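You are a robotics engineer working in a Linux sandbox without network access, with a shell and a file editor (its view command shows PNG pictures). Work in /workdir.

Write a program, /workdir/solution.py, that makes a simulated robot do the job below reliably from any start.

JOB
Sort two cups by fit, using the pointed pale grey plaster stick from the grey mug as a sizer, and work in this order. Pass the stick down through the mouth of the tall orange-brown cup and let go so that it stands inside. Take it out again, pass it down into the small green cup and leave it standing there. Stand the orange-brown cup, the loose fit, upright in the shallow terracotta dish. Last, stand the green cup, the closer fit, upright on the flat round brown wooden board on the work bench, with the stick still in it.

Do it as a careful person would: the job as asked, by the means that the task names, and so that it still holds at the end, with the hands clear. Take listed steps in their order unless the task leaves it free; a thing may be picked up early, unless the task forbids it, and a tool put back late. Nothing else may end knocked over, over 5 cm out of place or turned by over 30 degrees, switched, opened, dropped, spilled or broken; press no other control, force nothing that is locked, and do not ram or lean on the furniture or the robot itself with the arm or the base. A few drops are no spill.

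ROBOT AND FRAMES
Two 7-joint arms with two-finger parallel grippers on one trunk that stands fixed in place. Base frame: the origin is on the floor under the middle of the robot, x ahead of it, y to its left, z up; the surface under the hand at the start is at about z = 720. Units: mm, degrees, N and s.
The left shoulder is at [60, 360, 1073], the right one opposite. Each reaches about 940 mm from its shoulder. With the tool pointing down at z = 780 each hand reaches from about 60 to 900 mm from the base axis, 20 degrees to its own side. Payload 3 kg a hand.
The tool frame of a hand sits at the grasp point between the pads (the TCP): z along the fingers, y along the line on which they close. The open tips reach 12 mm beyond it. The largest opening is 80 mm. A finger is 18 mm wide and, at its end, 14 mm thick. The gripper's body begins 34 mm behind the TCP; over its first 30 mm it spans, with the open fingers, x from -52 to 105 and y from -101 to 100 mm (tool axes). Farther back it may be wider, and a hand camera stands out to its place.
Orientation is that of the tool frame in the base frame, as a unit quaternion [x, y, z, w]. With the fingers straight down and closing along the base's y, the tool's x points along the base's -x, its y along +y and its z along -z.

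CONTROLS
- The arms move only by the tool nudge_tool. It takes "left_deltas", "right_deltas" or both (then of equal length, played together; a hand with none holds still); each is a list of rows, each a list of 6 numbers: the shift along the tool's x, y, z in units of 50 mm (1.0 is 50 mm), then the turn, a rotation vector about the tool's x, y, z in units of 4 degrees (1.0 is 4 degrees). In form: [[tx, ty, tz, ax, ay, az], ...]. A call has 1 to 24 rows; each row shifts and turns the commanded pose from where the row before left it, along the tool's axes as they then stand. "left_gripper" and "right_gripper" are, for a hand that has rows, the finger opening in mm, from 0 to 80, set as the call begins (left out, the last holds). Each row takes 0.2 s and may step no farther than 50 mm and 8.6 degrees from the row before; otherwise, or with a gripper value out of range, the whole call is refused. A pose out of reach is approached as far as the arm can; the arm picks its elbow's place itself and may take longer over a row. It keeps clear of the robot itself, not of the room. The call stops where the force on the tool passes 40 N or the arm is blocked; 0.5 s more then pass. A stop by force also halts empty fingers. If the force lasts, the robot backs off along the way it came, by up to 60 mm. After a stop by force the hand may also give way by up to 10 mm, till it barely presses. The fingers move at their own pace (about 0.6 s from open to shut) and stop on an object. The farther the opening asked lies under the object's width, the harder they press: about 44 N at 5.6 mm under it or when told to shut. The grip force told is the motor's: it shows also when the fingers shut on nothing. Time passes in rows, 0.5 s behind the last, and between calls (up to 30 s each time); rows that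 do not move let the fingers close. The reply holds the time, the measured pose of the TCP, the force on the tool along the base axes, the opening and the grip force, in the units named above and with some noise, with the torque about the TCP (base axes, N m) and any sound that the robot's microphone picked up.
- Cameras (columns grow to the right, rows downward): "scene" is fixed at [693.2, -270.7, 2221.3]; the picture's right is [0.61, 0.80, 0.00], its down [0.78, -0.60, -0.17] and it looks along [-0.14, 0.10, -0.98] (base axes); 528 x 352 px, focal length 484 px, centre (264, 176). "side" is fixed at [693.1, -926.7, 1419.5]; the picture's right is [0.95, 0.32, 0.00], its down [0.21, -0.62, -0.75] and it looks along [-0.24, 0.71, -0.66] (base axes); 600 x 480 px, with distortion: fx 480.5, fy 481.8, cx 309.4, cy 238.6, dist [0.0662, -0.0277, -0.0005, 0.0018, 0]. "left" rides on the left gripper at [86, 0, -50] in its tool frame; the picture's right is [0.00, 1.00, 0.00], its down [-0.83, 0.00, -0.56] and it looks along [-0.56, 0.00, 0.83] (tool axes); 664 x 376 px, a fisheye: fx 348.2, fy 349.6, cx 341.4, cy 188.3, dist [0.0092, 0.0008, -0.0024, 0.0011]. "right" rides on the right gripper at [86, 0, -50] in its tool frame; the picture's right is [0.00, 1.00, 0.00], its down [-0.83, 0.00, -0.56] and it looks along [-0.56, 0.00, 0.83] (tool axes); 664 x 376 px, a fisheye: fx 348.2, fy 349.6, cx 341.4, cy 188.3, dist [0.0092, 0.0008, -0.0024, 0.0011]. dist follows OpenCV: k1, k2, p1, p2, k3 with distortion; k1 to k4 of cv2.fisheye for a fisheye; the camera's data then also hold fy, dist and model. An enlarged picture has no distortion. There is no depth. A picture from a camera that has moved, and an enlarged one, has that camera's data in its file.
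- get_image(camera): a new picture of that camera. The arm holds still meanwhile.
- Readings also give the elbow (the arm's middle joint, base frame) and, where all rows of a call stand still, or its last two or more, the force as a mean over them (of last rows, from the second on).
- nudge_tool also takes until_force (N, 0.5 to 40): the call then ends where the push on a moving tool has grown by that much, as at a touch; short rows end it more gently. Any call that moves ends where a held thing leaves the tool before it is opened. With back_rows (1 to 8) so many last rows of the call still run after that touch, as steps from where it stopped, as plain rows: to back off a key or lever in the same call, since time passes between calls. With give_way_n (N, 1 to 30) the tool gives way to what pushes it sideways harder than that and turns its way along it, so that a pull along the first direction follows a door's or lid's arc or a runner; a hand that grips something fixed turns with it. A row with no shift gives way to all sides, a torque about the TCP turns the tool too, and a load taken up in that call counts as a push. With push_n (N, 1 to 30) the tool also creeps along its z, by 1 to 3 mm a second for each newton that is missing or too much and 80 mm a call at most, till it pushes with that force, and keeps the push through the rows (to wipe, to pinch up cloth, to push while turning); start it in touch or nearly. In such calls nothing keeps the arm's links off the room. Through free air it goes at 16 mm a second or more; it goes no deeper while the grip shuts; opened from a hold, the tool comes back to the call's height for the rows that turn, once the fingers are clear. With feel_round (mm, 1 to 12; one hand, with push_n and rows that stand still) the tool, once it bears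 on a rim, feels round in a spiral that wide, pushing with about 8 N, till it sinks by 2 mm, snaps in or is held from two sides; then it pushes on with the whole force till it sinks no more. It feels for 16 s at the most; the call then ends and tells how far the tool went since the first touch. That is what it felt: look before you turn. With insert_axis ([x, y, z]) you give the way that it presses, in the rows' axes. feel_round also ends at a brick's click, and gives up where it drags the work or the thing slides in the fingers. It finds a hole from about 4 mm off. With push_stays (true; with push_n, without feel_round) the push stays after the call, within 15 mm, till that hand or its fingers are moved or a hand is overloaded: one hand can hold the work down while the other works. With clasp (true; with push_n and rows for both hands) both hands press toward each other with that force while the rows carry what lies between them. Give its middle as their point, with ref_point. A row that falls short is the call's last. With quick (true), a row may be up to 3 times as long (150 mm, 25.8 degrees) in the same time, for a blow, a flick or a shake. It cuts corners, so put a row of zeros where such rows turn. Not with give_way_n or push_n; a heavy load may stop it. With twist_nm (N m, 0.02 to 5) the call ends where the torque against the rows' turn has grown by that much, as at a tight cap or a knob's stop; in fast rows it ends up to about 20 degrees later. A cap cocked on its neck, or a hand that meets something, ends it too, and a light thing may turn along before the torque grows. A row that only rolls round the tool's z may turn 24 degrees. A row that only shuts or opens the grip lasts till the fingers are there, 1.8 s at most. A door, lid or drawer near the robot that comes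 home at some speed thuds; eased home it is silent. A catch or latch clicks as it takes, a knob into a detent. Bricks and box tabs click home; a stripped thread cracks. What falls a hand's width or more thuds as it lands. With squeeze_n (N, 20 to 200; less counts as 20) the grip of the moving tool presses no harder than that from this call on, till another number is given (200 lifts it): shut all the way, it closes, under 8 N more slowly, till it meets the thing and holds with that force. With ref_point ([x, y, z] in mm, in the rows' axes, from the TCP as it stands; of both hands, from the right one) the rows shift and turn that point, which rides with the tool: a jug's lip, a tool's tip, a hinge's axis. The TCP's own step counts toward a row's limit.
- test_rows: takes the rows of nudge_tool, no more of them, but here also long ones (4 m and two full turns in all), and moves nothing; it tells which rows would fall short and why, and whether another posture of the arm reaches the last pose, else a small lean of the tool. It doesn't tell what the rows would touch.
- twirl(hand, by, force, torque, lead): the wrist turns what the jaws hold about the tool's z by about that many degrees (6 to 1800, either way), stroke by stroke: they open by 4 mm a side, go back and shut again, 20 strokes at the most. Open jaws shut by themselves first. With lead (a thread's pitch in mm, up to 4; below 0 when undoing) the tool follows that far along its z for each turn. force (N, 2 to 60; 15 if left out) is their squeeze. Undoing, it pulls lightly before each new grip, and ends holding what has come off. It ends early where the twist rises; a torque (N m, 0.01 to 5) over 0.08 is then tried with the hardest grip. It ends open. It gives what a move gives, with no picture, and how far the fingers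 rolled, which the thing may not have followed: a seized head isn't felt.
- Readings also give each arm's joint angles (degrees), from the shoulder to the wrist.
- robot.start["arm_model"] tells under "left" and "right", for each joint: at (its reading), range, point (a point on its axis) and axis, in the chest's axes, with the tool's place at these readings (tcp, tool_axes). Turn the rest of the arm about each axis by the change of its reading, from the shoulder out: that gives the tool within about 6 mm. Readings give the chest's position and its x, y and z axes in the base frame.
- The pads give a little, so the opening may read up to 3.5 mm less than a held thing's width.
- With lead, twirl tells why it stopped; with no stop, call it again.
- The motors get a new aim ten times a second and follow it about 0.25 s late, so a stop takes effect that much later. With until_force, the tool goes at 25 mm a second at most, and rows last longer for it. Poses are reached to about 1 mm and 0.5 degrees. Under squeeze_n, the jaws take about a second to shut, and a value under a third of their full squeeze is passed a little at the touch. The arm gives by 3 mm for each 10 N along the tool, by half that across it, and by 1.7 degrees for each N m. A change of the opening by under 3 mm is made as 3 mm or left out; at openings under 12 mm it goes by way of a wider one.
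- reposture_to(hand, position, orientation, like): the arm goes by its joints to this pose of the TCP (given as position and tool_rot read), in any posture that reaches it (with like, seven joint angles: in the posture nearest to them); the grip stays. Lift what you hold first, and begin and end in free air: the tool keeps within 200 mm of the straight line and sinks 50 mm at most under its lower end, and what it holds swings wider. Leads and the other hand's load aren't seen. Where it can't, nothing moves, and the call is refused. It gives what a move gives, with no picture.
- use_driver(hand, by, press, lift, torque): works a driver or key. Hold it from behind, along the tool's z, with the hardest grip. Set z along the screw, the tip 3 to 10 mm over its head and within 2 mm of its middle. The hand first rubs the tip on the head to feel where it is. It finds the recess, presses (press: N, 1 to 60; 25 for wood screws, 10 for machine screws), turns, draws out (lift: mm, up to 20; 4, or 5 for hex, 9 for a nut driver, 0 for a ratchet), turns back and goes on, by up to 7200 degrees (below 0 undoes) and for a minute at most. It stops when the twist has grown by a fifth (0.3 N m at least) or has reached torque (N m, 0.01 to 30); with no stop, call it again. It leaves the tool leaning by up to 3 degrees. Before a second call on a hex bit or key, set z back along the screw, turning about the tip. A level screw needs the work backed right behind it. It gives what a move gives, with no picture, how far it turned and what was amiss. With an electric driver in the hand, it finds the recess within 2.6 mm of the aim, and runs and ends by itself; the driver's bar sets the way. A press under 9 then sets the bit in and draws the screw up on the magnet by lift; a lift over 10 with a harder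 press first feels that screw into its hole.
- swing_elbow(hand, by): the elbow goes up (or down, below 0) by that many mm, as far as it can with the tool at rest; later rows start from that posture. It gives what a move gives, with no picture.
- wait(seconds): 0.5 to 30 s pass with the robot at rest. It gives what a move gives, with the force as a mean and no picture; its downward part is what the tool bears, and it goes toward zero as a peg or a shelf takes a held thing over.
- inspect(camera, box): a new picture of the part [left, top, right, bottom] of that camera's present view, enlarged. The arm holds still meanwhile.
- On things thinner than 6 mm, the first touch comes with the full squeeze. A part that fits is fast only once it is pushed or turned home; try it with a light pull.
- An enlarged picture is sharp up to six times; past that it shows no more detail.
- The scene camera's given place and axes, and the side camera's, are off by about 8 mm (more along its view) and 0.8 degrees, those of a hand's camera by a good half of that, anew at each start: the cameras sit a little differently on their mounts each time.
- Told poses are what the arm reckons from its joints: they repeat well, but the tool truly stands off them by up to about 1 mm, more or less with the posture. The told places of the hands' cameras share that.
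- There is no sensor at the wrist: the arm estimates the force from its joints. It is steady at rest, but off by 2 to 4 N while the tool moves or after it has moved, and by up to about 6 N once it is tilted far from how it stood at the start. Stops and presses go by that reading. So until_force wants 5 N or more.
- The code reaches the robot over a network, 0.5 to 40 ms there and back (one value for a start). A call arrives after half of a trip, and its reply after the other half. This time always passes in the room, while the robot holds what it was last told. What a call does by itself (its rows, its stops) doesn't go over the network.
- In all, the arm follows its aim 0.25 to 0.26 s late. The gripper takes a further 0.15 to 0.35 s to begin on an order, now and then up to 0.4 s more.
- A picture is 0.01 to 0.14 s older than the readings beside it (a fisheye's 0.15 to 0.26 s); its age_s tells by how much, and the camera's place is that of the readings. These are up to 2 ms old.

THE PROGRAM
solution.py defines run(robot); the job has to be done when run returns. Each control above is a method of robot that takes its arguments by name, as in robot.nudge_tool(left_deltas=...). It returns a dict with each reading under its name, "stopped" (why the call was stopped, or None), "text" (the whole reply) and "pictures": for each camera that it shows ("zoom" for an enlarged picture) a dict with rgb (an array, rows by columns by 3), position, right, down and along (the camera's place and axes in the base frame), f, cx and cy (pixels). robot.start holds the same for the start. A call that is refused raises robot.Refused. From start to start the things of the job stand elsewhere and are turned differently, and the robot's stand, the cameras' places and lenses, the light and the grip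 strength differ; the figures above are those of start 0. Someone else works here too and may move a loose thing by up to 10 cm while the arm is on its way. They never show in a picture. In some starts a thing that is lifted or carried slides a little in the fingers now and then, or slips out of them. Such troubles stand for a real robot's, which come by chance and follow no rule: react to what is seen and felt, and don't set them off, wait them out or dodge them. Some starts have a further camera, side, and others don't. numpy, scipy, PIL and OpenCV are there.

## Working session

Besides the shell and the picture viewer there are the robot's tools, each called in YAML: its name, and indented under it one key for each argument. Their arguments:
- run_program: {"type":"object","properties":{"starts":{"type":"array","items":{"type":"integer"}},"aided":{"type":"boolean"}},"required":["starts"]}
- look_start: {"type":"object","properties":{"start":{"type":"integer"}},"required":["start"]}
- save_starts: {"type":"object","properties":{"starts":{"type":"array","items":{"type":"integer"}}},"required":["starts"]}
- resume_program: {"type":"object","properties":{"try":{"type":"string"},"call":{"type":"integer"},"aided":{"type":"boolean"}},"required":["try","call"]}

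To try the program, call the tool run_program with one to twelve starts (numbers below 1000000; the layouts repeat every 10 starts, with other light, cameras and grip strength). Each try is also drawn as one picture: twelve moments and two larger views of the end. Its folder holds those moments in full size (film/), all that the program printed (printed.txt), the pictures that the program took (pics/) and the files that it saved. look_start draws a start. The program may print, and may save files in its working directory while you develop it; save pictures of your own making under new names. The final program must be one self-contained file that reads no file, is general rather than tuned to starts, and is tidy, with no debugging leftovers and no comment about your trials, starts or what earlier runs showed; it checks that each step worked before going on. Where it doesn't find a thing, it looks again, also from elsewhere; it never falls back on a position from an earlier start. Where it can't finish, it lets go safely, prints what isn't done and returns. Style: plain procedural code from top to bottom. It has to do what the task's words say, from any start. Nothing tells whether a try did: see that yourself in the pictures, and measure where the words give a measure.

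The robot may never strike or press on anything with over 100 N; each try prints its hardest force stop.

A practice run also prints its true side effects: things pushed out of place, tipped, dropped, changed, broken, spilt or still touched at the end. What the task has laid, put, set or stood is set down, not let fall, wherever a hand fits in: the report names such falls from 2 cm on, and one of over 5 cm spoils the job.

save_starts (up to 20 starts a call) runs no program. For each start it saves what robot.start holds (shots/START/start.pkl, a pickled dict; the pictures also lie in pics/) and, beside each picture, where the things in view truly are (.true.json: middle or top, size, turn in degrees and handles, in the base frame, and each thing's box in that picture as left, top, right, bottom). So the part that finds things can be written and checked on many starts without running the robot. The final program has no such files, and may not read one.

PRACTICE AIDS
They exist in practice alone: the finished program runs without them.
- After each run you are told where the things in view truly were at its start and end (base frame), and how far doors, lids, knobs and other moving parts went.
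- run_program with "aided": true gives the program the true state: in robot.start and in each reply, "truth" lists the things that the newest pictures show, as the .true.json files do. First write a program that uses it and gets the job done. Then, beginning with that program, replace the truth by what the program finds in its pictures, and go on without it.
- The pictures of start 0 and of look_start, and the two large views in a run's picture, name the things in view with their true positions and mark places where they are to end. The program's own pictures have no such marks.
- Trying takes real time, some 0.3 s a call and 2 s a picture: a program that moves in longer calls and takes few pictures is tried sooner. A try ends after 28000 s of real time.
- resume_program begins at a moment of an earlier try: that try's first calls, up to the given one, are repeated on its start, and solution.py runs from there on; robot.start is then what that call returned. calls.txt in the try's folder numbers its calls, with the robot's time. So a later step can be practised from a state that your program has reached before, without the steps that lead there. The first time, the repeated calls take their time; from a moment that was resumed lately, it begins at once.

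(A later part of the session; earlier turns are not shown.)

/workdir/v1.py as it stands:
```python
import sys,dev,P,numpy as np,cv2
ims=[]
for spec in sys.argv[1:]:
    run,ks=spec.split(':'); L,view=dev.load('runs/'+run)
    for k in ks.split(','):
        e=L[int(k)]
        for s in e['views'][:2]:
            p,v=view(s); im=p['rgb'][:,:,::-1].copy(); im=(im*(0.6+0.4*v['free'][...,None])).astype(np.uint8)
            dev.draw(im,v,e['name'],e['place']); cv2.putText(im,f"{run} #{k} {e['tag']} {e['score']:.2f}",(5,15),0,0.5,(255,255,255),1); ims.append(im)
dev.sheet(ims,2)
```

```bash
cd /workdir && python v1.py 032_start62:24 032_start64:22 032_start70:22,26 && for s in 105 65 66 68 62; do echo == $s; grep -h "failed\|False\|pinch\|pushed" runs/032_start$s/dev.txt | sed -e 's/  */ /g' | cut -c1-170; done; echo; for f in runs/022_*/dev.txt runs/023_*/dev.txt; do echo $f; grep -A4 DROP $f | grep "DROP\|stick" | sed -e 's/  */ /g' | cut -c1-100; done
```

```text
== 105
196s c143 carry failed right [ 568.8 -326. 869. 12.7 0.2] w 3.4 0.1 F [-0.3, -0.5, 0.6] the held thing left the tool; the commanded p
236s c176 carry failed right [ 579.6 -472.5 867.8 4.1 0.1] w 0.0 21.3 F [-0.6, 0.7, 1.0] the held thing left the tool; the commanded p
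== 65
246s c185 carry failed left [ 552.4 32.3 811.1 -168.6 -56. ] w 6.8 0.0 F [-3.5, -0.1, 0.9] the held thing left the tool; the commanded p
296s c223 carry failed left [ 529.4 20.5 796.3 -161.5 -56. ] w 31.9 22.6 F [-0.8, -0.5, -1.5] the held thing left the tool; the commanded p
== 66
== 68
93s c65 carry failed right [580.7 -50.2 868.6 35.6 0.1] w 19.0 0.0 F [0.4, -0.7, -0.9] the held thing left the tool; the commanded p
174s c136 carry failed right [ 640.2 -188.4 875.9 60.9 -0.1] w 12.2 0.0 F [-0.6, 0.4, 0.6] the held thing left the tool; the commanded p
== 62
91s c65 carry failed right [ 630.5 -100.9 891.9 29.2 0.2] w 0.0 25.5 F [-1.2, 0.8, 0.8] the held thing left the tool; the commanded p

runs/022_start31/dev.txt
88s c66 DROP 10 16 right [ 527.7 -158.5 925.1 75.8 0.2] w 31.1 0.0 F [0.6, 1.6, 0.3] 
109s c89 peer #9 stick [ 524.9 -183.7 727.7] lean 10@-160 -8.26 err [ 10.9 -83. 44.9] tilt 102
118s c96 locate #10 stick [561.6 -99.2 750.3] lean 102@-176 0.59 err [2. 0.9 0.3] tilt 102
125s c102 locate #11 stick [558.2 -98.8 751.1] lean 103@-174 0.70 err [-1.1 -0.4 0.5] tilt 102
runs/022_start33/dev.txt
85s c66 DROP 9 16 right [ 587.8 -147.2 925. 73.2 0. ] w 30.9 0.0 F [1.6, 0.1, 0.6] 
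108s c89 peer #9 stick [ 605.8 -195.7 727.7] lean 10@-175 -8.22 err [-47.3 -66.5 44.8] tilt 102
116s c96 locate #10 stick [624.2 -73.8 742.1] lean 96@-71 0.59 err [-0.3 3.6 -1.5] tilt 102
123s c102 locate #11 stick [622.9 -77.5 747.3] lean 100@-69 0.74 err [-0.3 1.1 -0.7] tilt 102
runs/022_start36/dev.txt
92s c66 DROP 5 16 right [589.5 -84. 925.7 76.6 0.1] w 30.7 0.0 F [-3.9, 1.1, 0.6] 
112s c84 locate #9 stick [583.6 -48.4 726. ] 0.68 err [-0.4 -0.4 0. ] 
112s c86 plan stick brown cup right (89, (0, 0, 0), 0, 38, 0) [583.6 -48.4 815. 75.8 0. ]
119s c91 confirm #10 stick [583.7 -47.8 726. ] 0.60 err [-0.3 0.2 0. ] 
173s c138 DROP 12 19 right [679.3 -55.2 924.5 83.2 -0.1] w 31.1 0.1 F [-1.1, -1.3, 1.0] 
192s c156 locate #16 stick [ 692.2 -141.5 724.1] lean 79@83 0.73 err [ 0.6 -0.9 -0.4] tilt 78
192s c156 plan stick green cup right None
197s c158 plan stick green cup left None
runs/022_start38/dev.txt
92s c66 DROP 11 16 right [ 632.9 -173.3 925.2 81. 0.2] w 31.7 0.1 F [0.6, 0.2, 0.4] 
114s c89 peer #9 stick [ 653.3 -187.5 727.7] lean 10@-179 -8.27 err [-42.9 -65.7 44.8] tilt 102
122s c96 locate #10 stick [638.9 -93.5 746. ] lean 99@-29 0.54 err [ 1.2 1.6 -1.1] tilt 102
130s c102 locate #11 stick [638. -93.8 746.6] lean 100@-30 0.71 err [-0.2 0.6 -0.9] tilt 102
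runs/023_start31/dev.txt
90s c66 DROP 5 16 right [564.5 -81.4 925.5 75.6 -0.3] w 30.8 0.1 F [0.5, -1.1, 1.1] 
110s c84 locate #9 stick [576.4 -51.4 727.2] lean 17@44 0.68 err [-0.7 0.2 -0.3] tilt 18
110s c86 plan stick brown cup right (89, (0, 0, 0), 0, 38, 26, 0, 0) [595.3 -33. 812.3 44.3 -17.2]
117s c91 confirm tipped #10 stick [576.4 -51.4 727.2] lean 17@44 0.69 err [-0.7 0.2 -0.3] tilt 18
215s c171 DROP 11 22 right [556.9 -55.7 924.7 94.3 -0.1] w 31.1 0.0 F [0.3, 0.4, 0.9] 
236s c189 locate #19 stick [655.5 -35.2 722.2] lean 31@-171 0.39 err [ 70.9 -134.9 752.1] tilt 102
243s c195 locate #20 stick [644. -28.2 721.7] lean 23@-149 0.32 err [ 69.2 -134.6 755.1] tilt 102
264s c211 hunt #21 stick [ 873.9 -483.9 723. ] lean 45@-153 0.44 err [ 282.3 -596.7 744.3] tilt 102
runs/023_start33/dev.txt
88s c66 DROP 9 16 right [ 587.2 -147.6 925. 73.4 -0. ] w 31.2 0.0 F [-1.4, 1.6, -0.5] 
110s c89 peer #9 stick [ 603.4 -195.5 727.7] lean 10@-175 -8.24 err [-75.2 -98.3 47.9] tilt 78
118s c96 locate #10 stick [616.5 -83.1 724. ] lean 75@-18 0.72 err [-1.1 -1.6 4. ] tilt 78
126s c102 locate #11 stick [616.8 -83.3 724.1] lean 77@-16 0.72 err [ 0.2 -0.6 1.8] tilt 78
256s c215 DROP 17 22 right [488. 29.6 925.2 119.3 -0.3] w 31.2 0.1 F [0.6, 1.2, -1.0] 
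275s c233 locate #27 stick [527.2 -40.9 750.5] lean 103@79 0.70 err [-0.5 -0.2 0.3] tilt 102
275s c233 plan stick green cup right None
281s c235 plan stick green cup left None
runs/023_start36/dev.txt
92s c66 DROP 5 16 right [589.8 -84.2 924.7 76.6 -0.1] w 30.9 0.0 F [-1.4, -0.2, 0.1] 
112s c84 locate #9 stick [580.7 -50.4 726. ] 0.69 err [-0.3 -0.4 0. ] 
112s c86 plan stick brown cup right (89, (0, 0, 0), 0, 38, 26, 0, 0) [580.7 -50.4 815. 75.7 0. ]
119s c91 confirm #10 stick [580.8 -50.2 726. ] 0.61 err [-0.2 -0.2 0. ] 
177s c138 DROP 12 19 right [679.9 -55.4 925. 83.2 -0.2] w 30.9 0.0 F [-2.5, 0.0, 0.1] 
196s c156 locate #16 stick [ 716.2 -141.4 724.1] lean 79@72 0.73 err [ 0.2 -1.2 0.2] tilt 78
203s c162 locate #17 stick [ 716.3 -141.3 724.1] lean 78@72 0.74 err [ 0.1 -1.1 0.7] tilt 78
203s c177 plan stick green cup right None
runs/023_start38/dev.txt
88s c66 DROP 8 16 right [ 614.1 -126.8 925.3 78.9 0.1] w 31.1 0.1 F [2.1, 1.6, 1.4] 
108s c84 locate #9 stick [ 663. -110.1 720.7] lean 9@-104 0.47 err [-27.2 2.2 37.9] tilt 102
108s c86 plan stick brown cup right (89, (0, 0, 0), 0, 38, 26, 0, 0) [ 659.5 -123.9 808.5 75.7 9.3]
114s c91 confirm tipped #10 stick [ 663. -110.1 720.7] lean 9@-104 0.16 err [-27.2 2.2 37.9] tilt 10
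333s c333 DROP 9 23 right [657.7 -85.7 924.5 -8.9 -0.2] w 31.3 0.0 F [0.7, -1.3, 0.6] 
354s c351 locate #29 stick [ 636.8 -107.5 749.5] lean 102@66 0.67 err [0.4 0.4 0. ] tilt 102
354s c351 plan stick green cup right None
359s c353 plan stick green cup left None
```

View /workdir/view/a.png

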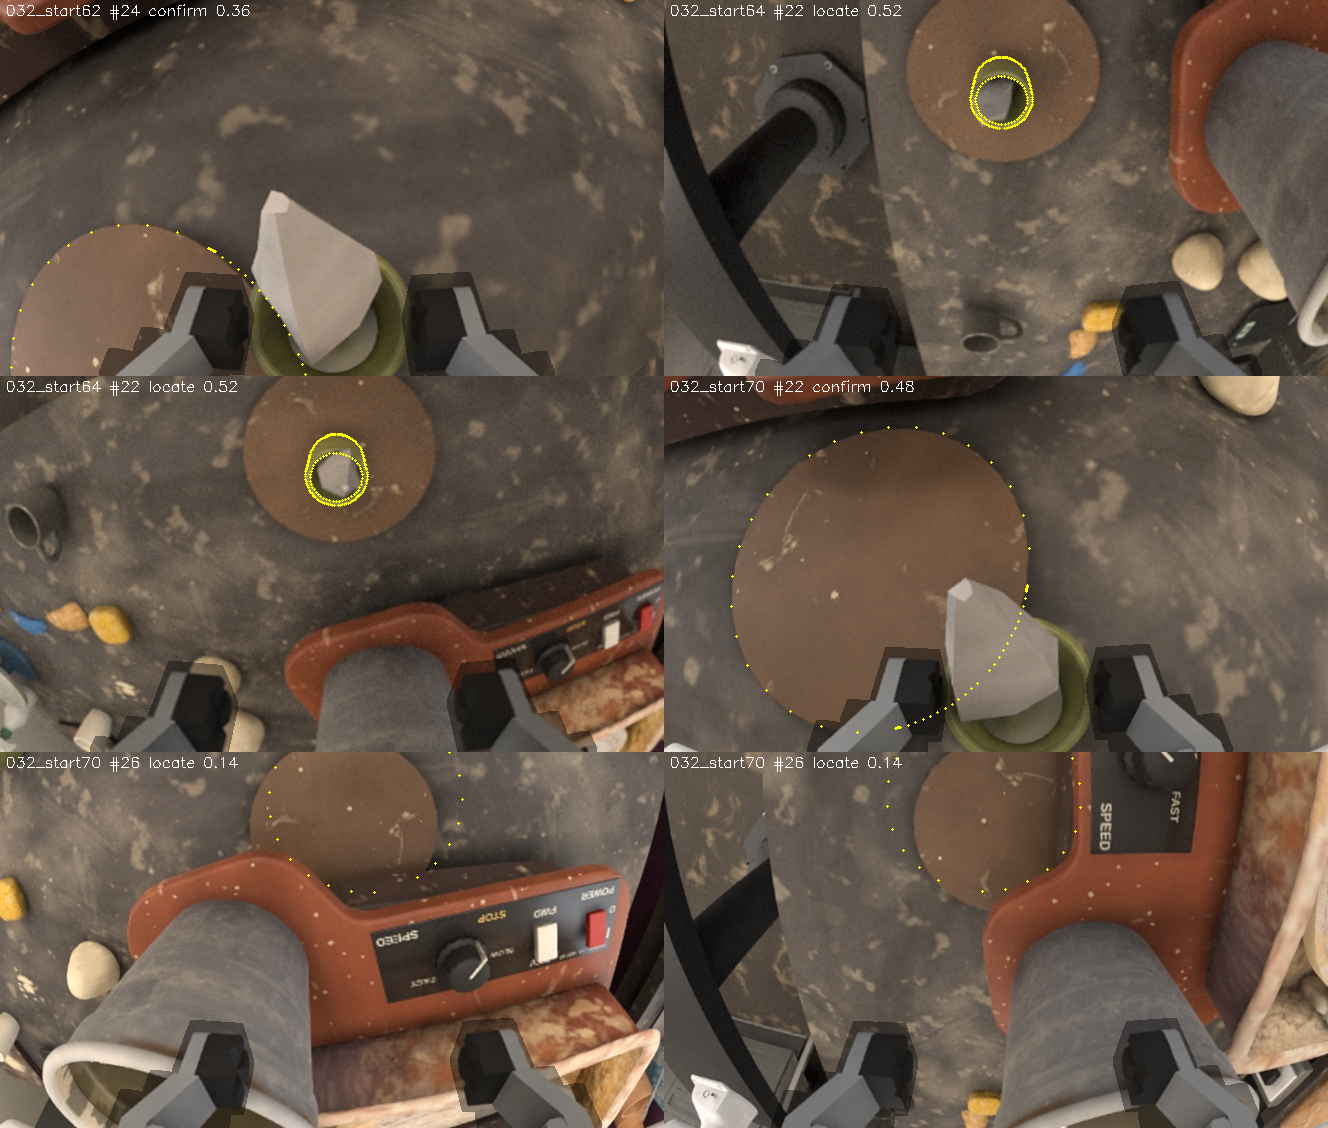

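```bash
cd /workdir && cat build.sh && wc -l src/*.py && cat src/a_head.py && cat src/e_plan.py
```

```text
#!/bin/bash
cd /workdir
cat src/a_head.py src/b_see.py src/c_cal.py src/d_move.py src/e_plan.py src/f_job.py > full.py
grep -v '#DEV' full.py > P.py
if [ "$1" = final ]; then cp P.py solution.py; else cat full.py src/z_dev.py $1 > solution.py; fi
python -c "import solution"
  188 src/a_head.py
  272 src/b_see.py
   54 src/c_cal.py
  292 src/d_move.py
  130 src/e_plan.py
  244 src/f_job.py
   32 src/x_collect.py
   26 src/x_edge.py
   47 src/x_pinch.py
   24 src/x_reach.py
   20 src/x_slip1.py
   38 src/x_slip2.py
   33 src/x_tmp.py
   26 src/x_topple.py
   56 src/z_dev.py
 1482 total
"""Sort two cups by fit with the plaster stick, then stand each cup in its place.

Lengths are in mm and angles in degrees, in the base frame.
A hand's pose is (x, y, z, yaw, pitch): the jaws always close level, and a pitch above zero
swings the fingers from straight down toward the yaw's direction.
A thing's place is (foot x, y, z, axis x, y, z): all things of the job are bodies of revolution.
"""
from collections import namedtuple
from itertools import combinations, product

import cv2
import numpy as np
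from scipy.optimize import least_squares
from scipy.spatial.transform import Rotation

STEPS = [("stick", "brown cup"), ("stick", "green cup"), ("brown cup", "dish"), ("green cup", "board")]
MOST_MOVES = 30

UP = np.array([0.0, 0.0, 1.0])
BENCH_Z = 720.0
BENCH_AREA = np.array([[330.0, -750.0], [900.0, 620.0]])
TRAVEL_Z = 1010.0
HOVER_Z = 880.0
CAMERA_PLACE = np.array([86.0, 0.0, -50.0])
CAMERA_SIGHT = np.array([-0.48, 0.0, 0.877])

# Outer profile as (height, radius), radius of the mouth, height of the floor inside, and how far from round it is.
SHAPES = {
    "stick": dict(profile=[(0, 4.2), (50.5, 8.7), (62, 16), (85, 12.3), (112, 2)], mouth=0, floor=112, rough=2.0),
    "mug": dict(profile=[(0, 30), (58, 31.5)], mouth=27.7, floor=6, rough=0.7),
    "mug handle": dict(profile=[(0, 6), (32, 6), (37, 3)], mouth=0, floor=0, rough=0.7),
    "brown cup": dict(profile=[(0, 29), (12, 37), (94, 39), (98, 37)], mouth=33.8, floor=7, rough=0.7),
    "green cup": dict(profile=[(0, 22), (15, 25), (59, 25), (62, 24)], mouth=20.8, floor=6, rough=0.7),
    "dish": dict(profile=[(0, 74), (34, 94.5), (40, 91.5)], mouth=88, floor=7, rough=0.7),
    "board": dict(profile=[(0, 95), (9, 95)], mouth=0, floor=9, rough=0.7),
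    "wheel": dict(profile=[(0, 92), (262, 92)], mouth=0, floor=0, rough=0.7),
}
# The pail on the potter's wheel, the one tall obstacle, stands this far from the front of the wheel's housing.
PAIL_FROM_FRONT = np.array([82.0, -34.0])

# Ranges of log brightness, log(red / blue) and log(green / red), against the grey of the bench.
COLOURS = {
    "stick": [(0.05, 1.6), (-0.25, 0.14), (-0.09, 0.12)],
    "mug": [(-0.7, 0.9), (-0.25, 0.1), (-0.06, 0.12)],
    "mug handle": [(-0.7, 0.9), (-0.25, 0.1), (-0.06, 0.12)],
    "brown cup": [(-1.3, 1.0), (0.35, 1.2), (-0.62, -0.21)],
    "green cup": [(-1.0, 1.0), (0.12, 0.8), (-0.03, 0.2)],
    "dish": [(-0.8, 1.0), (0.35, 1.2), (-0.62, -0.21)],
    "board": [(-0.8, 0.8), (0.1, 0.52), (-0.26, -0.06)],
    "wheel": [(-1.5, 1.0), (0.3, 1.4), (-1.0, -0.32)],
}
COLOUR_BLUR = np.array([0.08, 0.03, 0.015], np.float32)
EDGE_WEIGHTS = np.array([1.0, 1.5, 2.5], np.float32)
FOUND = 0.33

# The slants from which the search for a thing sets out, and the most that a cup can lean on an edge and still stand.
UPRIGHT, LEANING, LYING = (0,), (8, 16, 24, 32), (55, 68, 79, 79, 90, 90, 102, 102, 115)
ASKEW = 27

# Ways to hold a thing: how high on its axis, where the TCP stands from there (tool axes), the hand's pitch
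# when the thing is upright, the opening to come with, the width to expect, a cost for the less liked,
# and how far the jaws come askew to a lying thing, which they turn as they shut.
Grip = namedtuple("Grip", "at offset tilt opening width cost skew", defaults=[0])
TOP_GRIP = Grip(89, (0, 0, 0), 0, 38, 26, 0)
NARROW_GRIP = TOP_GRIP._replace(opening=29, cost=1)
GRIPS = {
    "stick": [TOP_GRIP, NARROW_GRIP] + [Grip(68, (0, 0, -6), tilt, 46, 31, 6) for tilt in (-68, -58, -48, 48, 58)],
    "brown cup": [Grip(90, (0, aside, 0), tilt, 28, 7, abs(tilt) / 8)
                  for aside in (-36, 36) for tilt in (0, -35, 35, -45, 45, -55, 55)],
    "green cup": [Grip(48, (0, 0, -3), tilt, 68, 49, cost) for tilt, cost in ((-56, 0), (-50, 0.5), (-62, 0.5))],
}
# These serve only to move a lying thing to where the hand has more room.
LYING_GRIPS = {
    "stick": [Grip(at, (0, 0, -7), tilt, width + 16 + abs(skew) / 2.5, width, abs(at - 66) / 20 + abs(skew) / 8, skew)
              for at, width in ((20, 13), (38, 16), (66, 31), (84, 26))
              for tilt in range(-150, 151, 15) for skew in (0, -20, 20, -40, 40)],
    "brown cup": [Grip(at, (0, 0, -7), tilt, 80, 75, abs(at - 30) / 10) for at in (15, 30, 45) for tilt in (-90, 90)],
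    "green cup": [Grip(at, (0, 0, -5), tilt, 70, 49, 0) for at in (22, 36, 50) for tilt in range(-130, 131, 20)],
}
# Where a thing can be left for a while, as (holder or None for the bare bench, slant): first its refuge, then lying.
STOPOVERS = {
    "stick": [("mug", 0), ("board", 79), ("dish", 79), ("board", 102), ("dish", 102)],
    "brown cup": [(None, 0), (None, 89)],
    "green cup": [(None, 0), (None, 90)],
}

random = np.random.default_rng(0)


class Trouble(Exception):
    """The job cannot go on."""


# ---------------------------------------------------------------- geometry

def unit(vectors):
    return vectors / (np.linalg.norm(vectors, axis=-1, keepdims=True) + 1e-9)


def heading(degrees):
    return np.array([np.cos(np.radians(degrees)), np.sin(np.radians(degrees)), 0.0])


def bearing(vector):
    return np.degrees(np.arctan2(vector[1], vector[0]))


def lean(place):
    return np.degrees(np.arccos(np.clip(place[5], -1, 1)))


def height(name):
    return SHAPES[name]["profile"][-1][0]


def radius(name):
    return max(r for _, r in SHAPES[name]["profile"])


def middle(name, place):
    """The middle of the part that a camera above sees best."""
    return place[..., :3] + 0.7 * height(name) * place[..., 3:]


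def top(name, place):
    return place[:3] + height(name) * place[3:]


def apart(a, b):
    return np.linalg.norm(a[..., :2] - b[..., :2], axis=-1)


def surface(name, place):
    """Points all over a thing's outer wall and round its mouth."""
    heights = np.linspace(0, height(name), int(height(name) / 6) + 2)
    rings = np.c_[heights, np.interp(heights, *np.array(SHAPES[name]["profile"]).T)]
    if SHAPES[name]["mouth"]:
        rings = np.vstack([rings, [height(name), SHAPES[name]["mouth"] - 1.5]])
    across = unit(np.cross(place[3:], [0.6, 0.5, -0.6]))
    turn = np.linspace(0, 2 * np.pi, int(2.5 * radius(name)))[:, None]
    spokes = np.cos(turn) * across + np.sin(turn) * np.cross(place[3:], across)
    return np.vstack([place[:3] + h * place[3:] + r * spokes for h, r in rings])


def floor_under(bench, name, spots):
    """The level that this thing would rest on at these spots: the bench, or the floor of a larger thing."""
    level = np.full(spots.shape[:-1], BENCH_Z)
    for other, place in bench.items():
        if radius(other) > radius(name) and lean(place) < ASKEW and not (other == "mug" and name == "green cup"):
            floor = place[2] + SHAPES[other]["floor"]
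            level = np.where(apart(spots, place) < radius(other), np.maximum(level, floor), level)
    return level


def stands_in(bench, name, holder):
    room, tilt = (SHAPES[holder]["mouth"], 45) if name == "stick" else (35, 5)
    waist = bench[name][:3] + height(name) / 2 * bench[name][3:]
    off_axis = np.linalg.norm(np.cross(waist - bench[holder][:3], bench[holder][3:]))
    return lean(bench[holder]) < ASKEW and lean(bench[name]) < tilt and off_axis < room


def sunk(bench, name):
    """Whether this is the stick, deep in the brown cup, where the fingers fit only in the middle of the mouth."""
    return name == "stick" and stands_in(bench, name, "brown cup")


def tool_axes(pose):
    """The tool's x, y and z axes as the columns of a matrix."""
    return Rotation.from_euler("ZY", [pose[3], 180 - pose[4]], degrees=True).as_matrix()


def hand_boxes(opening):
    """The hand as boxes (low corner, high corner) in its tool frame, from the fingers to the wrist."""
    w = opening / 2
    return np.array([
        [(-9, w, -6), (9, w + 14.2, 12)], [(-9, -w - 14.2, -6), (9, -w, 12)],
        [(-10, w + 4, -14), (10, w + 20, -8)], [(-10, -w - 20, -14), (10, -w - 4, -8)],
        [(-11, w + 4, -34), (11, w + 26, -16)], [(-11, -w - 26, -34), (11, -w - 4, -16)],
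        [(-20, -101, -108), (20, 101, -34)],
        [(-53, -18, -82), (-20, 18, -42)],
        [(20, -10, -98), (75, 10, -68)], [(72, -22, -82), (108, 22, -45)],
        [(-48, -48, -260), (48, 48, -108)],
        [(-148, -80, -260), (148, 80, -175)], [(-80, -148, -260), (80, 148, -175)],
    ], float)


def box_corners(boxes):
    return np.array([list(product(*box.T)) for box in boxes])


# ---------------------------------------------------------------- planning

def obstacles(bench, without):
    return np.vstack([surface(name, place) for name, place in bench.items() if name not in without])


def clearance(pose, opening, points, bench):
    """The least gap between the hand in this pose and these points or the ground."""
    boxes, axes = hand_boxes(opening), tool_axes(pose)
    local = (points[apart(points, pose) < 320] - pose[:3]) @ axes
    gap = 100.0
    for low, high in boxes:
        near = local[(local[:, 2] > low[2] - 15) & (local[:, 2] < high[2] + 15)]
        gap = np.linalg.norm(near - np.clip(near, low, high), axis=1).min(initial=gap)
    corners = pose[:3] + box_corners(boxes) @ axes.T
    flat = {name: bench[name] for name in ("board", "dish")}
    return min(gap, (corners[..., 2] - floor_under(flat, "stick", corners)).min())


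def standing_in(bench, holder):
    return bench[holder] + np.r_[SHAPES[holder]["floor"] * bench[holder][3:], 0, 0, 0]


def free_spot(bench, name):
    """A place on the bare bench, among the things of the job and near this one, that has room all round."""
    corners = [bench[other][:2] for other in ("mug", "dish", "board", "brown cup", "green cup")]
    spots = random.dirichlet(np.full(5, 0.4), 2000) @ corners
    gaps = [apart(spots, middle(other, place)) - radius(other) for other, place in bench.items() if other != name]
    room = np.minimum(np.min(gaps, axis=0), radius(name) + 50)
    return np.r_[spots[(8 * room - apart(spots, bench[name])).argmax()], BENCH_Z, UP]


def goal_of(bench, name, holder, slant):
    """A thing's place in a holder or, without one, on a free spot: upright, or lying with its top toward the robot."""
    goal = standing_in(bench, holder) if holder else free_spot(bench, name)
    if not slant:
        return goal
    axis = Rotation.from_euler("y", -slant, degrees=True).apply(UP)
    return resting(name, np.r_[goal[:3] - height(name) / 2 * axis, axis][None], bench)[0] + np.r_[4 * UP, 0, 0, 0]


def holding_pose(place, grip, yaw, pitch):
    pose = np.r_[place[:3] + grip.at * place[3:], yaw, pitch]
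    return shifted(pose, tool_axes(pose) @ grip.offset)


def lean_toward(place, yaw):
    return np.degrees(np.arctan2(place[3:] @ heading(yaw), place[5]))


def attitudes(arm, place, grip):
    """The yaws and pitches from which this grip meets a thing at this place."""
    low, high = easy_yaw(arm, place) + np.array([-180, 180])
    if lean(place) < (ASKEW if grip in GRIPS["green cup"] else 5):
        yaws = np.arange(low, high, 10)
    else:
        yaws = bearing(place[3:]) + grip.skew + 180 * np.arange(-3, 4)
    turns = [(yaw, grip.tilt - lean_toward(place, yaw)) for yaw in yaws]
    return [(yaw, pitch) for yaw, pitch in turns if low <= yaw < high and abs(pitch) < 70]


def ways(arm, bench, place, grips, points, yaw_before):
    """The grips and poses in which the hand fits round a thing at this place, the roomiest and handiest first."""
    options = []
    least = 2 if lean(place) > 45 else 0.5
    for grip in grips:
        for yaw, pitch in attitudes(arm, place, grip):
            pose = holding_pose(place, grip, yaw, pitch)
            if any(np.linalg.norm(pose - failed) < 25 for failed in arm["failed"]):
                continue
            room = clearance(pose, grip.opening, points, bench)
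            if room > least:
                room = min(room, *(clearance(backed(pose, d), grip.opening, points, bench) for d in (12, 30, 60)))
            if room > least:
                cost = grip.cost + abs(yaw - yaw_before) / 150 - 1.5 * np.log(min(room, 12)) - 2 * tool_axes(pose)[0, 2]
                options.append((cost, grip, pose))
    return [option[1:] for option in sorted(options, key=lambda option: option[0])]


def way_in(pose):
    """From the hover to the thing."""
    return [at_least(backed(pose, 60), HOVER_Z), backed(pose, 60), pose]


def way_over(bench, name, grip, start, end):
    """From a pose that holds a thing, up and over the other things to above another pose."""
    others = [other for other in bench if other not in (name, *riders(bench, name), "wheel")]
    track = between(start, end, 15, 15)
    span = max(grip.at, height(name) - grip.at)
    reach = radius(name) + abs(grip.offset[1]) + 20 + span * abs(np.sin(np.radians(track[:, 4] - grip.tilt))).max()
    tops = [surface(other, bench[other])[:, 2].max() for other in others
            if apart(track, middle(other, bench[other])).min() < radius(other) + reach]
    z = max([BENCH_Z + 10, *tops]) + 18 + span
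    points = obstacles(bench, (name, *riders(bench, name)))
    while min(clearance(at_least(pose, z), grip.opening, points, bench) for pose in track) < 8 and z < TRAVEL_Z:
        z += 15
    return [at_least(start, z), at_least(end, z)]


def plan_set_down(arm, bench, name, grip, start, goal, lead=()):
    """A pose in reach for standing a held thing at the goal, or None."""
    grip = NARROW_GRIP if grip == TOP_GRIP else grip
    for _, pose in ways(arm, bench, goal, [grip], obstacles(bench, (name, *riders(bench, name))), start[3])[:20]:
        if reachable(arm, [*lead, *way_over(bench, name, grip, start, pose), pose, backed(pose, 60)]):
            return pose
    return None


def plan(arm, bench, name, goal):
    """A grip and a pose to take a thing in, such that this arm can stand it at the goal, or None."""
    upright = {rider: standing_in(bench, name) for rider in riders(bench, name)}
    points = obstacles({**bench, **upright}, ["stick"] if name == "stick" and lean(bench[name]) < 45 else [])
    if sunk(bench, name):
        # In the cup's mouth the open fingers have play only across the line on which they close.
        options = ways(arm, bench, standing_in(bench, "brown cup"), [NARROW_GRIP], points, arm["pose"][3])
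        options = [(grip, pose) for grip, pose in options
                   if abs((bench[name][:3] - pose[:3]) @ tool_axes(pose)[:, 1]) < 1.2]
    else:
        grips = LYING_GRIPS[name] if lean(goal) > 5 else GRIPS[name]
        options = ways(arm, bench, bench[name], grips, points, arm["pose"][3])
    failures = []
    for grip, pose in options[:50]:
        lead = [*high_road(arm["pose"], way_in(pose)[0])[:2], *way_in(pose)[1:]]
        if failures.count(grip) < 2 and reachable(arm, lead):
            if plan_set_down(arm, bench, name, grip, pose, goal, lead) is not None:
                return grip, pose
            failures.append(grip)
    return None
```

```bash
cd /workdir && cat src/f_job.py
```

```text
# ---------------------------------------------------------------- handling

def withdraw(arm):
    move(arm, backed(arm["pose"], 20), 6)
    move(arm, backed(arm["pose"], 45), 15)
    move(arm, at_least(arm["pose"], HOVER_Z), 25)


def take(arm, bench, name, grip, pose):
    """Grips a thing, going by a last look at it; True if it is in the hand."""
    if not travel(arm, way_in(pose)[0]):
        arm["failed"].append(pose)
        return False
    set_jaws(arm, grip.opening)
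    view = look(arm)
    check_neighbours(bench, name, [view])
    if confirm(bench, "brown cup" if sunk(bench, name) else name, view) > 6:
        return False
    pose = holding_pose(bench[name], grip, *pose[3:])
    if sunk(bench, name):
        centred = holding_pose(standing_in(bench, "brown cup"), grip, *pose[3:])
        aside = np.clip((pose - centred)[:3] @ tool_axes(pose), [-2.5, -0.6, 0], [2.5, 0.6, 0])
        pose = shifted(centred, tool_axes(pose) @ aside)
    near = backed(pose, 38)
    arrived = move(arm, backed(pose, 60), 15) and feel(arm, near) and move(arm, near) and feel(arm, pose)
    dev("take", name, arrived, grip, pose, arm)  #DEV
    if arrived:
        arm["width"] = set_jaws(arm, 0)
        dev("shut", name, arm)  #DEV
        if abs(arm["width"] - grip.width) < 3 + grip.width / 7:
            arm["load"] = {thing: in_tool(arm, bench[thing]) for thing in (name, *riders(bench, name))}
            return True
        set_jaws(arm, grip.opening)
    arm["failed"].append(pose)
    withdraw(arm)
    return False


def still_held(arm):
    """A load that settles or slides narrows the grip a little; one that has gone lets the jaws shut."""
    felt_to_go = "left the tool" in (arm["reading"]["stopped"] or "")
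    return not felt_to_go and read(arm, "gripper_width") > 0.75 * arm["width"] - 2


def carry(arm, path):
    """Takes the load along a path; False if it got stuck or slipped out."""
    for pose in path:
        if not (move(arm, pose, 18) and still_held(arm)):
            dev("carry failed", arm)  #DEV
            return False
    return True


def look_past_load(arm, grip):
    """A view of what lies beyond the held thing; notes if the stick, held by its top, has turned in the fingers."""
    view = look(arm)
    if grip in (TOP_GRIP, NARROW_GRIP):
        arm["load"]["stick"] = in_tool(arm, held_place(view, in_base(arm, arm["load"]["stick"]), *frame_of(arm)))
    return hide(view, [surface(thing, in_base(arm, local)) for thing, local in arm["load"].items()])


def placing_pose(local, goal, yaw):
    """The pose at this yaw that puts a thing, held at this place in the tool's frame, at the goal."""
    pose = np.r_[goal[:3], yaw, np.degrees(np.arctan2(-local[3], -local[5])) - lean_toward(goal, yaw)]
    return shifted(pose, -tool_axes(pose) @ (local[:3] + 30 * local[3:]) + 30 * goal[3:])


def lower(arm, pose):
    """Lowers the load till it stands; False if it met something else on the way, or nothing."""
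    if feel(arm, shifted(pose, 12 * UP)) and still_held(arm):
        move(arm, shifted(pose, 12 * UP))
        feel(arm, shifted(pose, -8 * UP), 1.5)
    dev("lower", pose, arm)  #DEV
    return still_held(arm) and -7 < arm["pose"][2] - pose[2] < 13


def bring(arm, bench, name, grip, holder, slant):
    """Carries the held thing to its holder, or without one to a free spot, and lowers it; True once it is down."""
    for _ in range(4):
        goal = goal_of(bench, name, holder, slant)
        pose = plan_set_down(arm, bench, name, grip, arm["pose"], goal)
        if pose is None or not carry(arm, way_over(bench, name, grip, arm["pose"], pose)):
            return False
        view = look_past_load(arm, grip)
        if holder:
            off = confirm(bench, holder, view)
            if off == np.inf and not (carry(arm, [shifted(arm["pose"], 130 * UP)])
                                      and confirm(bench, holder, look_past_load(arm, grip)) < np.inf):
                return False
            if off > 8:
                continue
            goal = goal_of(bench, name, holder, slant)
        exact = placing_pose(arm["load"][name], goal, pose[3])
        if holder == "brown cup":
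            exact[:2] = goal[:2] + np.clip(exact[:2] - goal[:2], -1.5, 1.5)
        if not carry(arm, [at_least(exact, arm["pose"][2])]):
            return False
        if lower(arm, exact):
            return True
        if not still_held(arm):
            return False
        arm["failed"].append(pose)
    return False


def let_go(arm, bench, opening):
    for thing, local in arm["load"].items():
        bench[thing] = resting(thing, in_base(arm, local)[None], bench)[0]
    arm["load"] = {}
    set_jaws(arm, opening)
    note(arm, arm["robot"].wait(seconds=0.5))
    withdraw(arm)


def give_up_load(arm, bench, opening):
    """Lowers what the hand still holds till it bears on something, and lets it go."""
    if still_held(arm):
        feel(arm, np.r_[arm["pose"][:2], BENCH_Z + 20, arm["pose"][3:]], 3)
    let_go(arm, bench, opening)


def transfer(arm, bench, name, holder, slant, grip, pose):
    """Moves a thing to its holder; True if it was set down there."""
    if not take(arm, bench, name, grip, pose):
        return False
    arrived = bring(arm, bench, name, grip, holder, slant)
    if arrived or (still_held(arm) and bring(arm, bench, name, grip, *STOPOVERS[name][0])):
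        let_go(arm, bench, arm["width"] + 4.5 if grip in (TOP_GRIP, NARROW_GRIP) else grip.opening)
    else:
        give_up_load(arm, bench, max(grip.opening, arm["width"] + 4.5))
    return arrived


def centre_stick(arms, bench):
    """Pinches the point of a stick that leans or stands aside in the brown cup, and stands it up in the middle."""
    stick, goal = bench["stick"], standing_in(bench, "brown cup")
    arm = by_reach(arms, [goal])[0]
    rim = top("brown cup", bench["brown cup"])[2]
    point = stick[:3] + min((rim + 5 - stick[2]) / stick[5], height("stick") - 3) * stick[3:]
    outward = unit((point - goal[:3]) * [1, 1, 0] if lean(stick) < 5 else stick[3:] * [1, 1, 0])
    yaw = min(bearing(outward) + 180 * np.arange(-2, 3), key=lambda yaw: abs(yaw - easy_yaw(arm, goal)))
    pose = np.r_[point[:2], rim + 13.5, yaw, 0]
    travel(arm, backed(pose, 45))
    set_jaws(arm, 32)
    if confirm(bench, "brown cup", look(arm)) < 4 and feel(arm, pose):
        dev("pinch", lean(stick), arm)  #DEV
        if set_jaws(arm, 0, squeeze=20) > 7:
            upright = placing_pose(in_tool(arm, stick), goal, yaw)
            move(arm, shifted(pose, 2 * UP))
            move(arm, shifted(upright, 2.5 * UP), 2.5)
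            feel(arm, shifted(upright, -1.5 * UP), 1)
            dev("righted", arm)  #DEV
            set_jaws(arm, read(arm, "gripper_width") + 4)
            set_jaws(arm, 32)
        else:
            # Too little of the point shows over the rim: the shut fingers push it across, which levers the foot inward.
            move(arm, backed(pose, 25), 10)
            move(arm, shifted(backed(pose, 25), 22 * outward))
            if feel(arm, shifted(pose, 22 * outward)):
                feel(arm, np.r_[goal[:2] - 8 * outward[:2], pose[2:]], 3)
            dev("pushed", arm)  #DEV
    move(arm, at_least(arm["pose"], HOVER_Z), 10)


def advance(arms, bench, name, holder):
    """Makes one move toward standing a thing in its holder, straight or by way of a stopover; True if it got there."""
    stopovers = STOPOVERS[name] if lean(bench[name]) > 45 else STOPOVERS[name][:1]
    for target, slant in [(holder, 0), *stopovers]:
        goal = goal_of(bench, name, target, slant)
        for arm in by_reach(arms, [bench[name], goal]):
            if arm["other"]["out"]:
                park(arm["other"])
            found = plan(arm, bench, name, goal)
            dev("plan", name, target, arm["name"], found)  #DEV
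            if found:
                return transfer(arm, bench, name, target, slant, *found) and (target, slant) == (holder, 0)
    if not any(arm["failed"] for arm in arms):
        raise Trouble(f"the hands find no way to take the {name}")
    for arm in arms:
        arm["failed"].clear()
    return False


# ---------------------------------------------------------------- the job

def unfinished(bench, done):
    """The steps still to do; once the stick has stood in the brown cup, that step stays done."""
    return [step for step in STEPS if step not in done or (step != STEPS[0] and not stands_in(bench, *step))]


def work(arms, bench, done):
    in_view = None
    for _ in range(MOST_MOVES):
        name, holder = unfinished(bench, done)[0]
        if lean(bench[holder]) >= 5:
            name, holder = holder, None
        if in_view != name:
            locate(arms, bench, name, [bench[holder or name]])
        done.discard((name, holder))
        if sunk(bench, name) and (lean(bench[name]) > 5 or apart(bench[name], bench["brown cup"]) > 5):
            centre_stick(arms, bench)
            in_view = None
            continue
        arrived = advance(arms, bench, name, holder)
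        if holder and not arrived:
            locate(arms, bench, holder)
        locate(arms, bench, name)
        if name == "green cup" and lean(bench[name]) < ASKEW:
            locate(arms, bench, "stick")
        elif name == "green cup":
            # A toppled cup hides most of the stick, which is looked for again once the cup is up.
            bench["stick"] = standing_in(bench, name)
        in_view = name
        if holder and arrived and stands_in(bench, name, holder):
            done.add((name, holder))
        if not unfinished(bench, done):
            in_view = "brown cup"
            locate(arms, bench, in_view)
        if not unfinished(bench, done):
            return
    raise Trouble("too many moves have failed")


def run(robot):
    arms = [dict(robot=robot, name=name, side=side, pose=np.zeros(5), out=True, load={}, failed=[])
            for name, side in (("left", 1), ("right", -1))]
    for arm, other in (arms, arms[::-1]):
        arm["other"] = other
        note(arm, robot.start)
    bench, done = {}, set()
    try:
        survey(arms, bench)
        work(arms, bench, done)
        print("Done: the brown cup stands in the dish, the green cup with the stick on the board.")
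    except (Trouble, robot.Refused) as trouble:
        print(f"Stopped: {trouble}.")
        for name, holder in unfinished(bench, done):
            print(f"Not done: standing the {name} {'on' if holder == 'board' else 'in'} the {holder}.")
    for arm in arms:
        if arm["load"]:
            give_up_load(arm, bench, arm["width"] + 10)
        park(arm)
```

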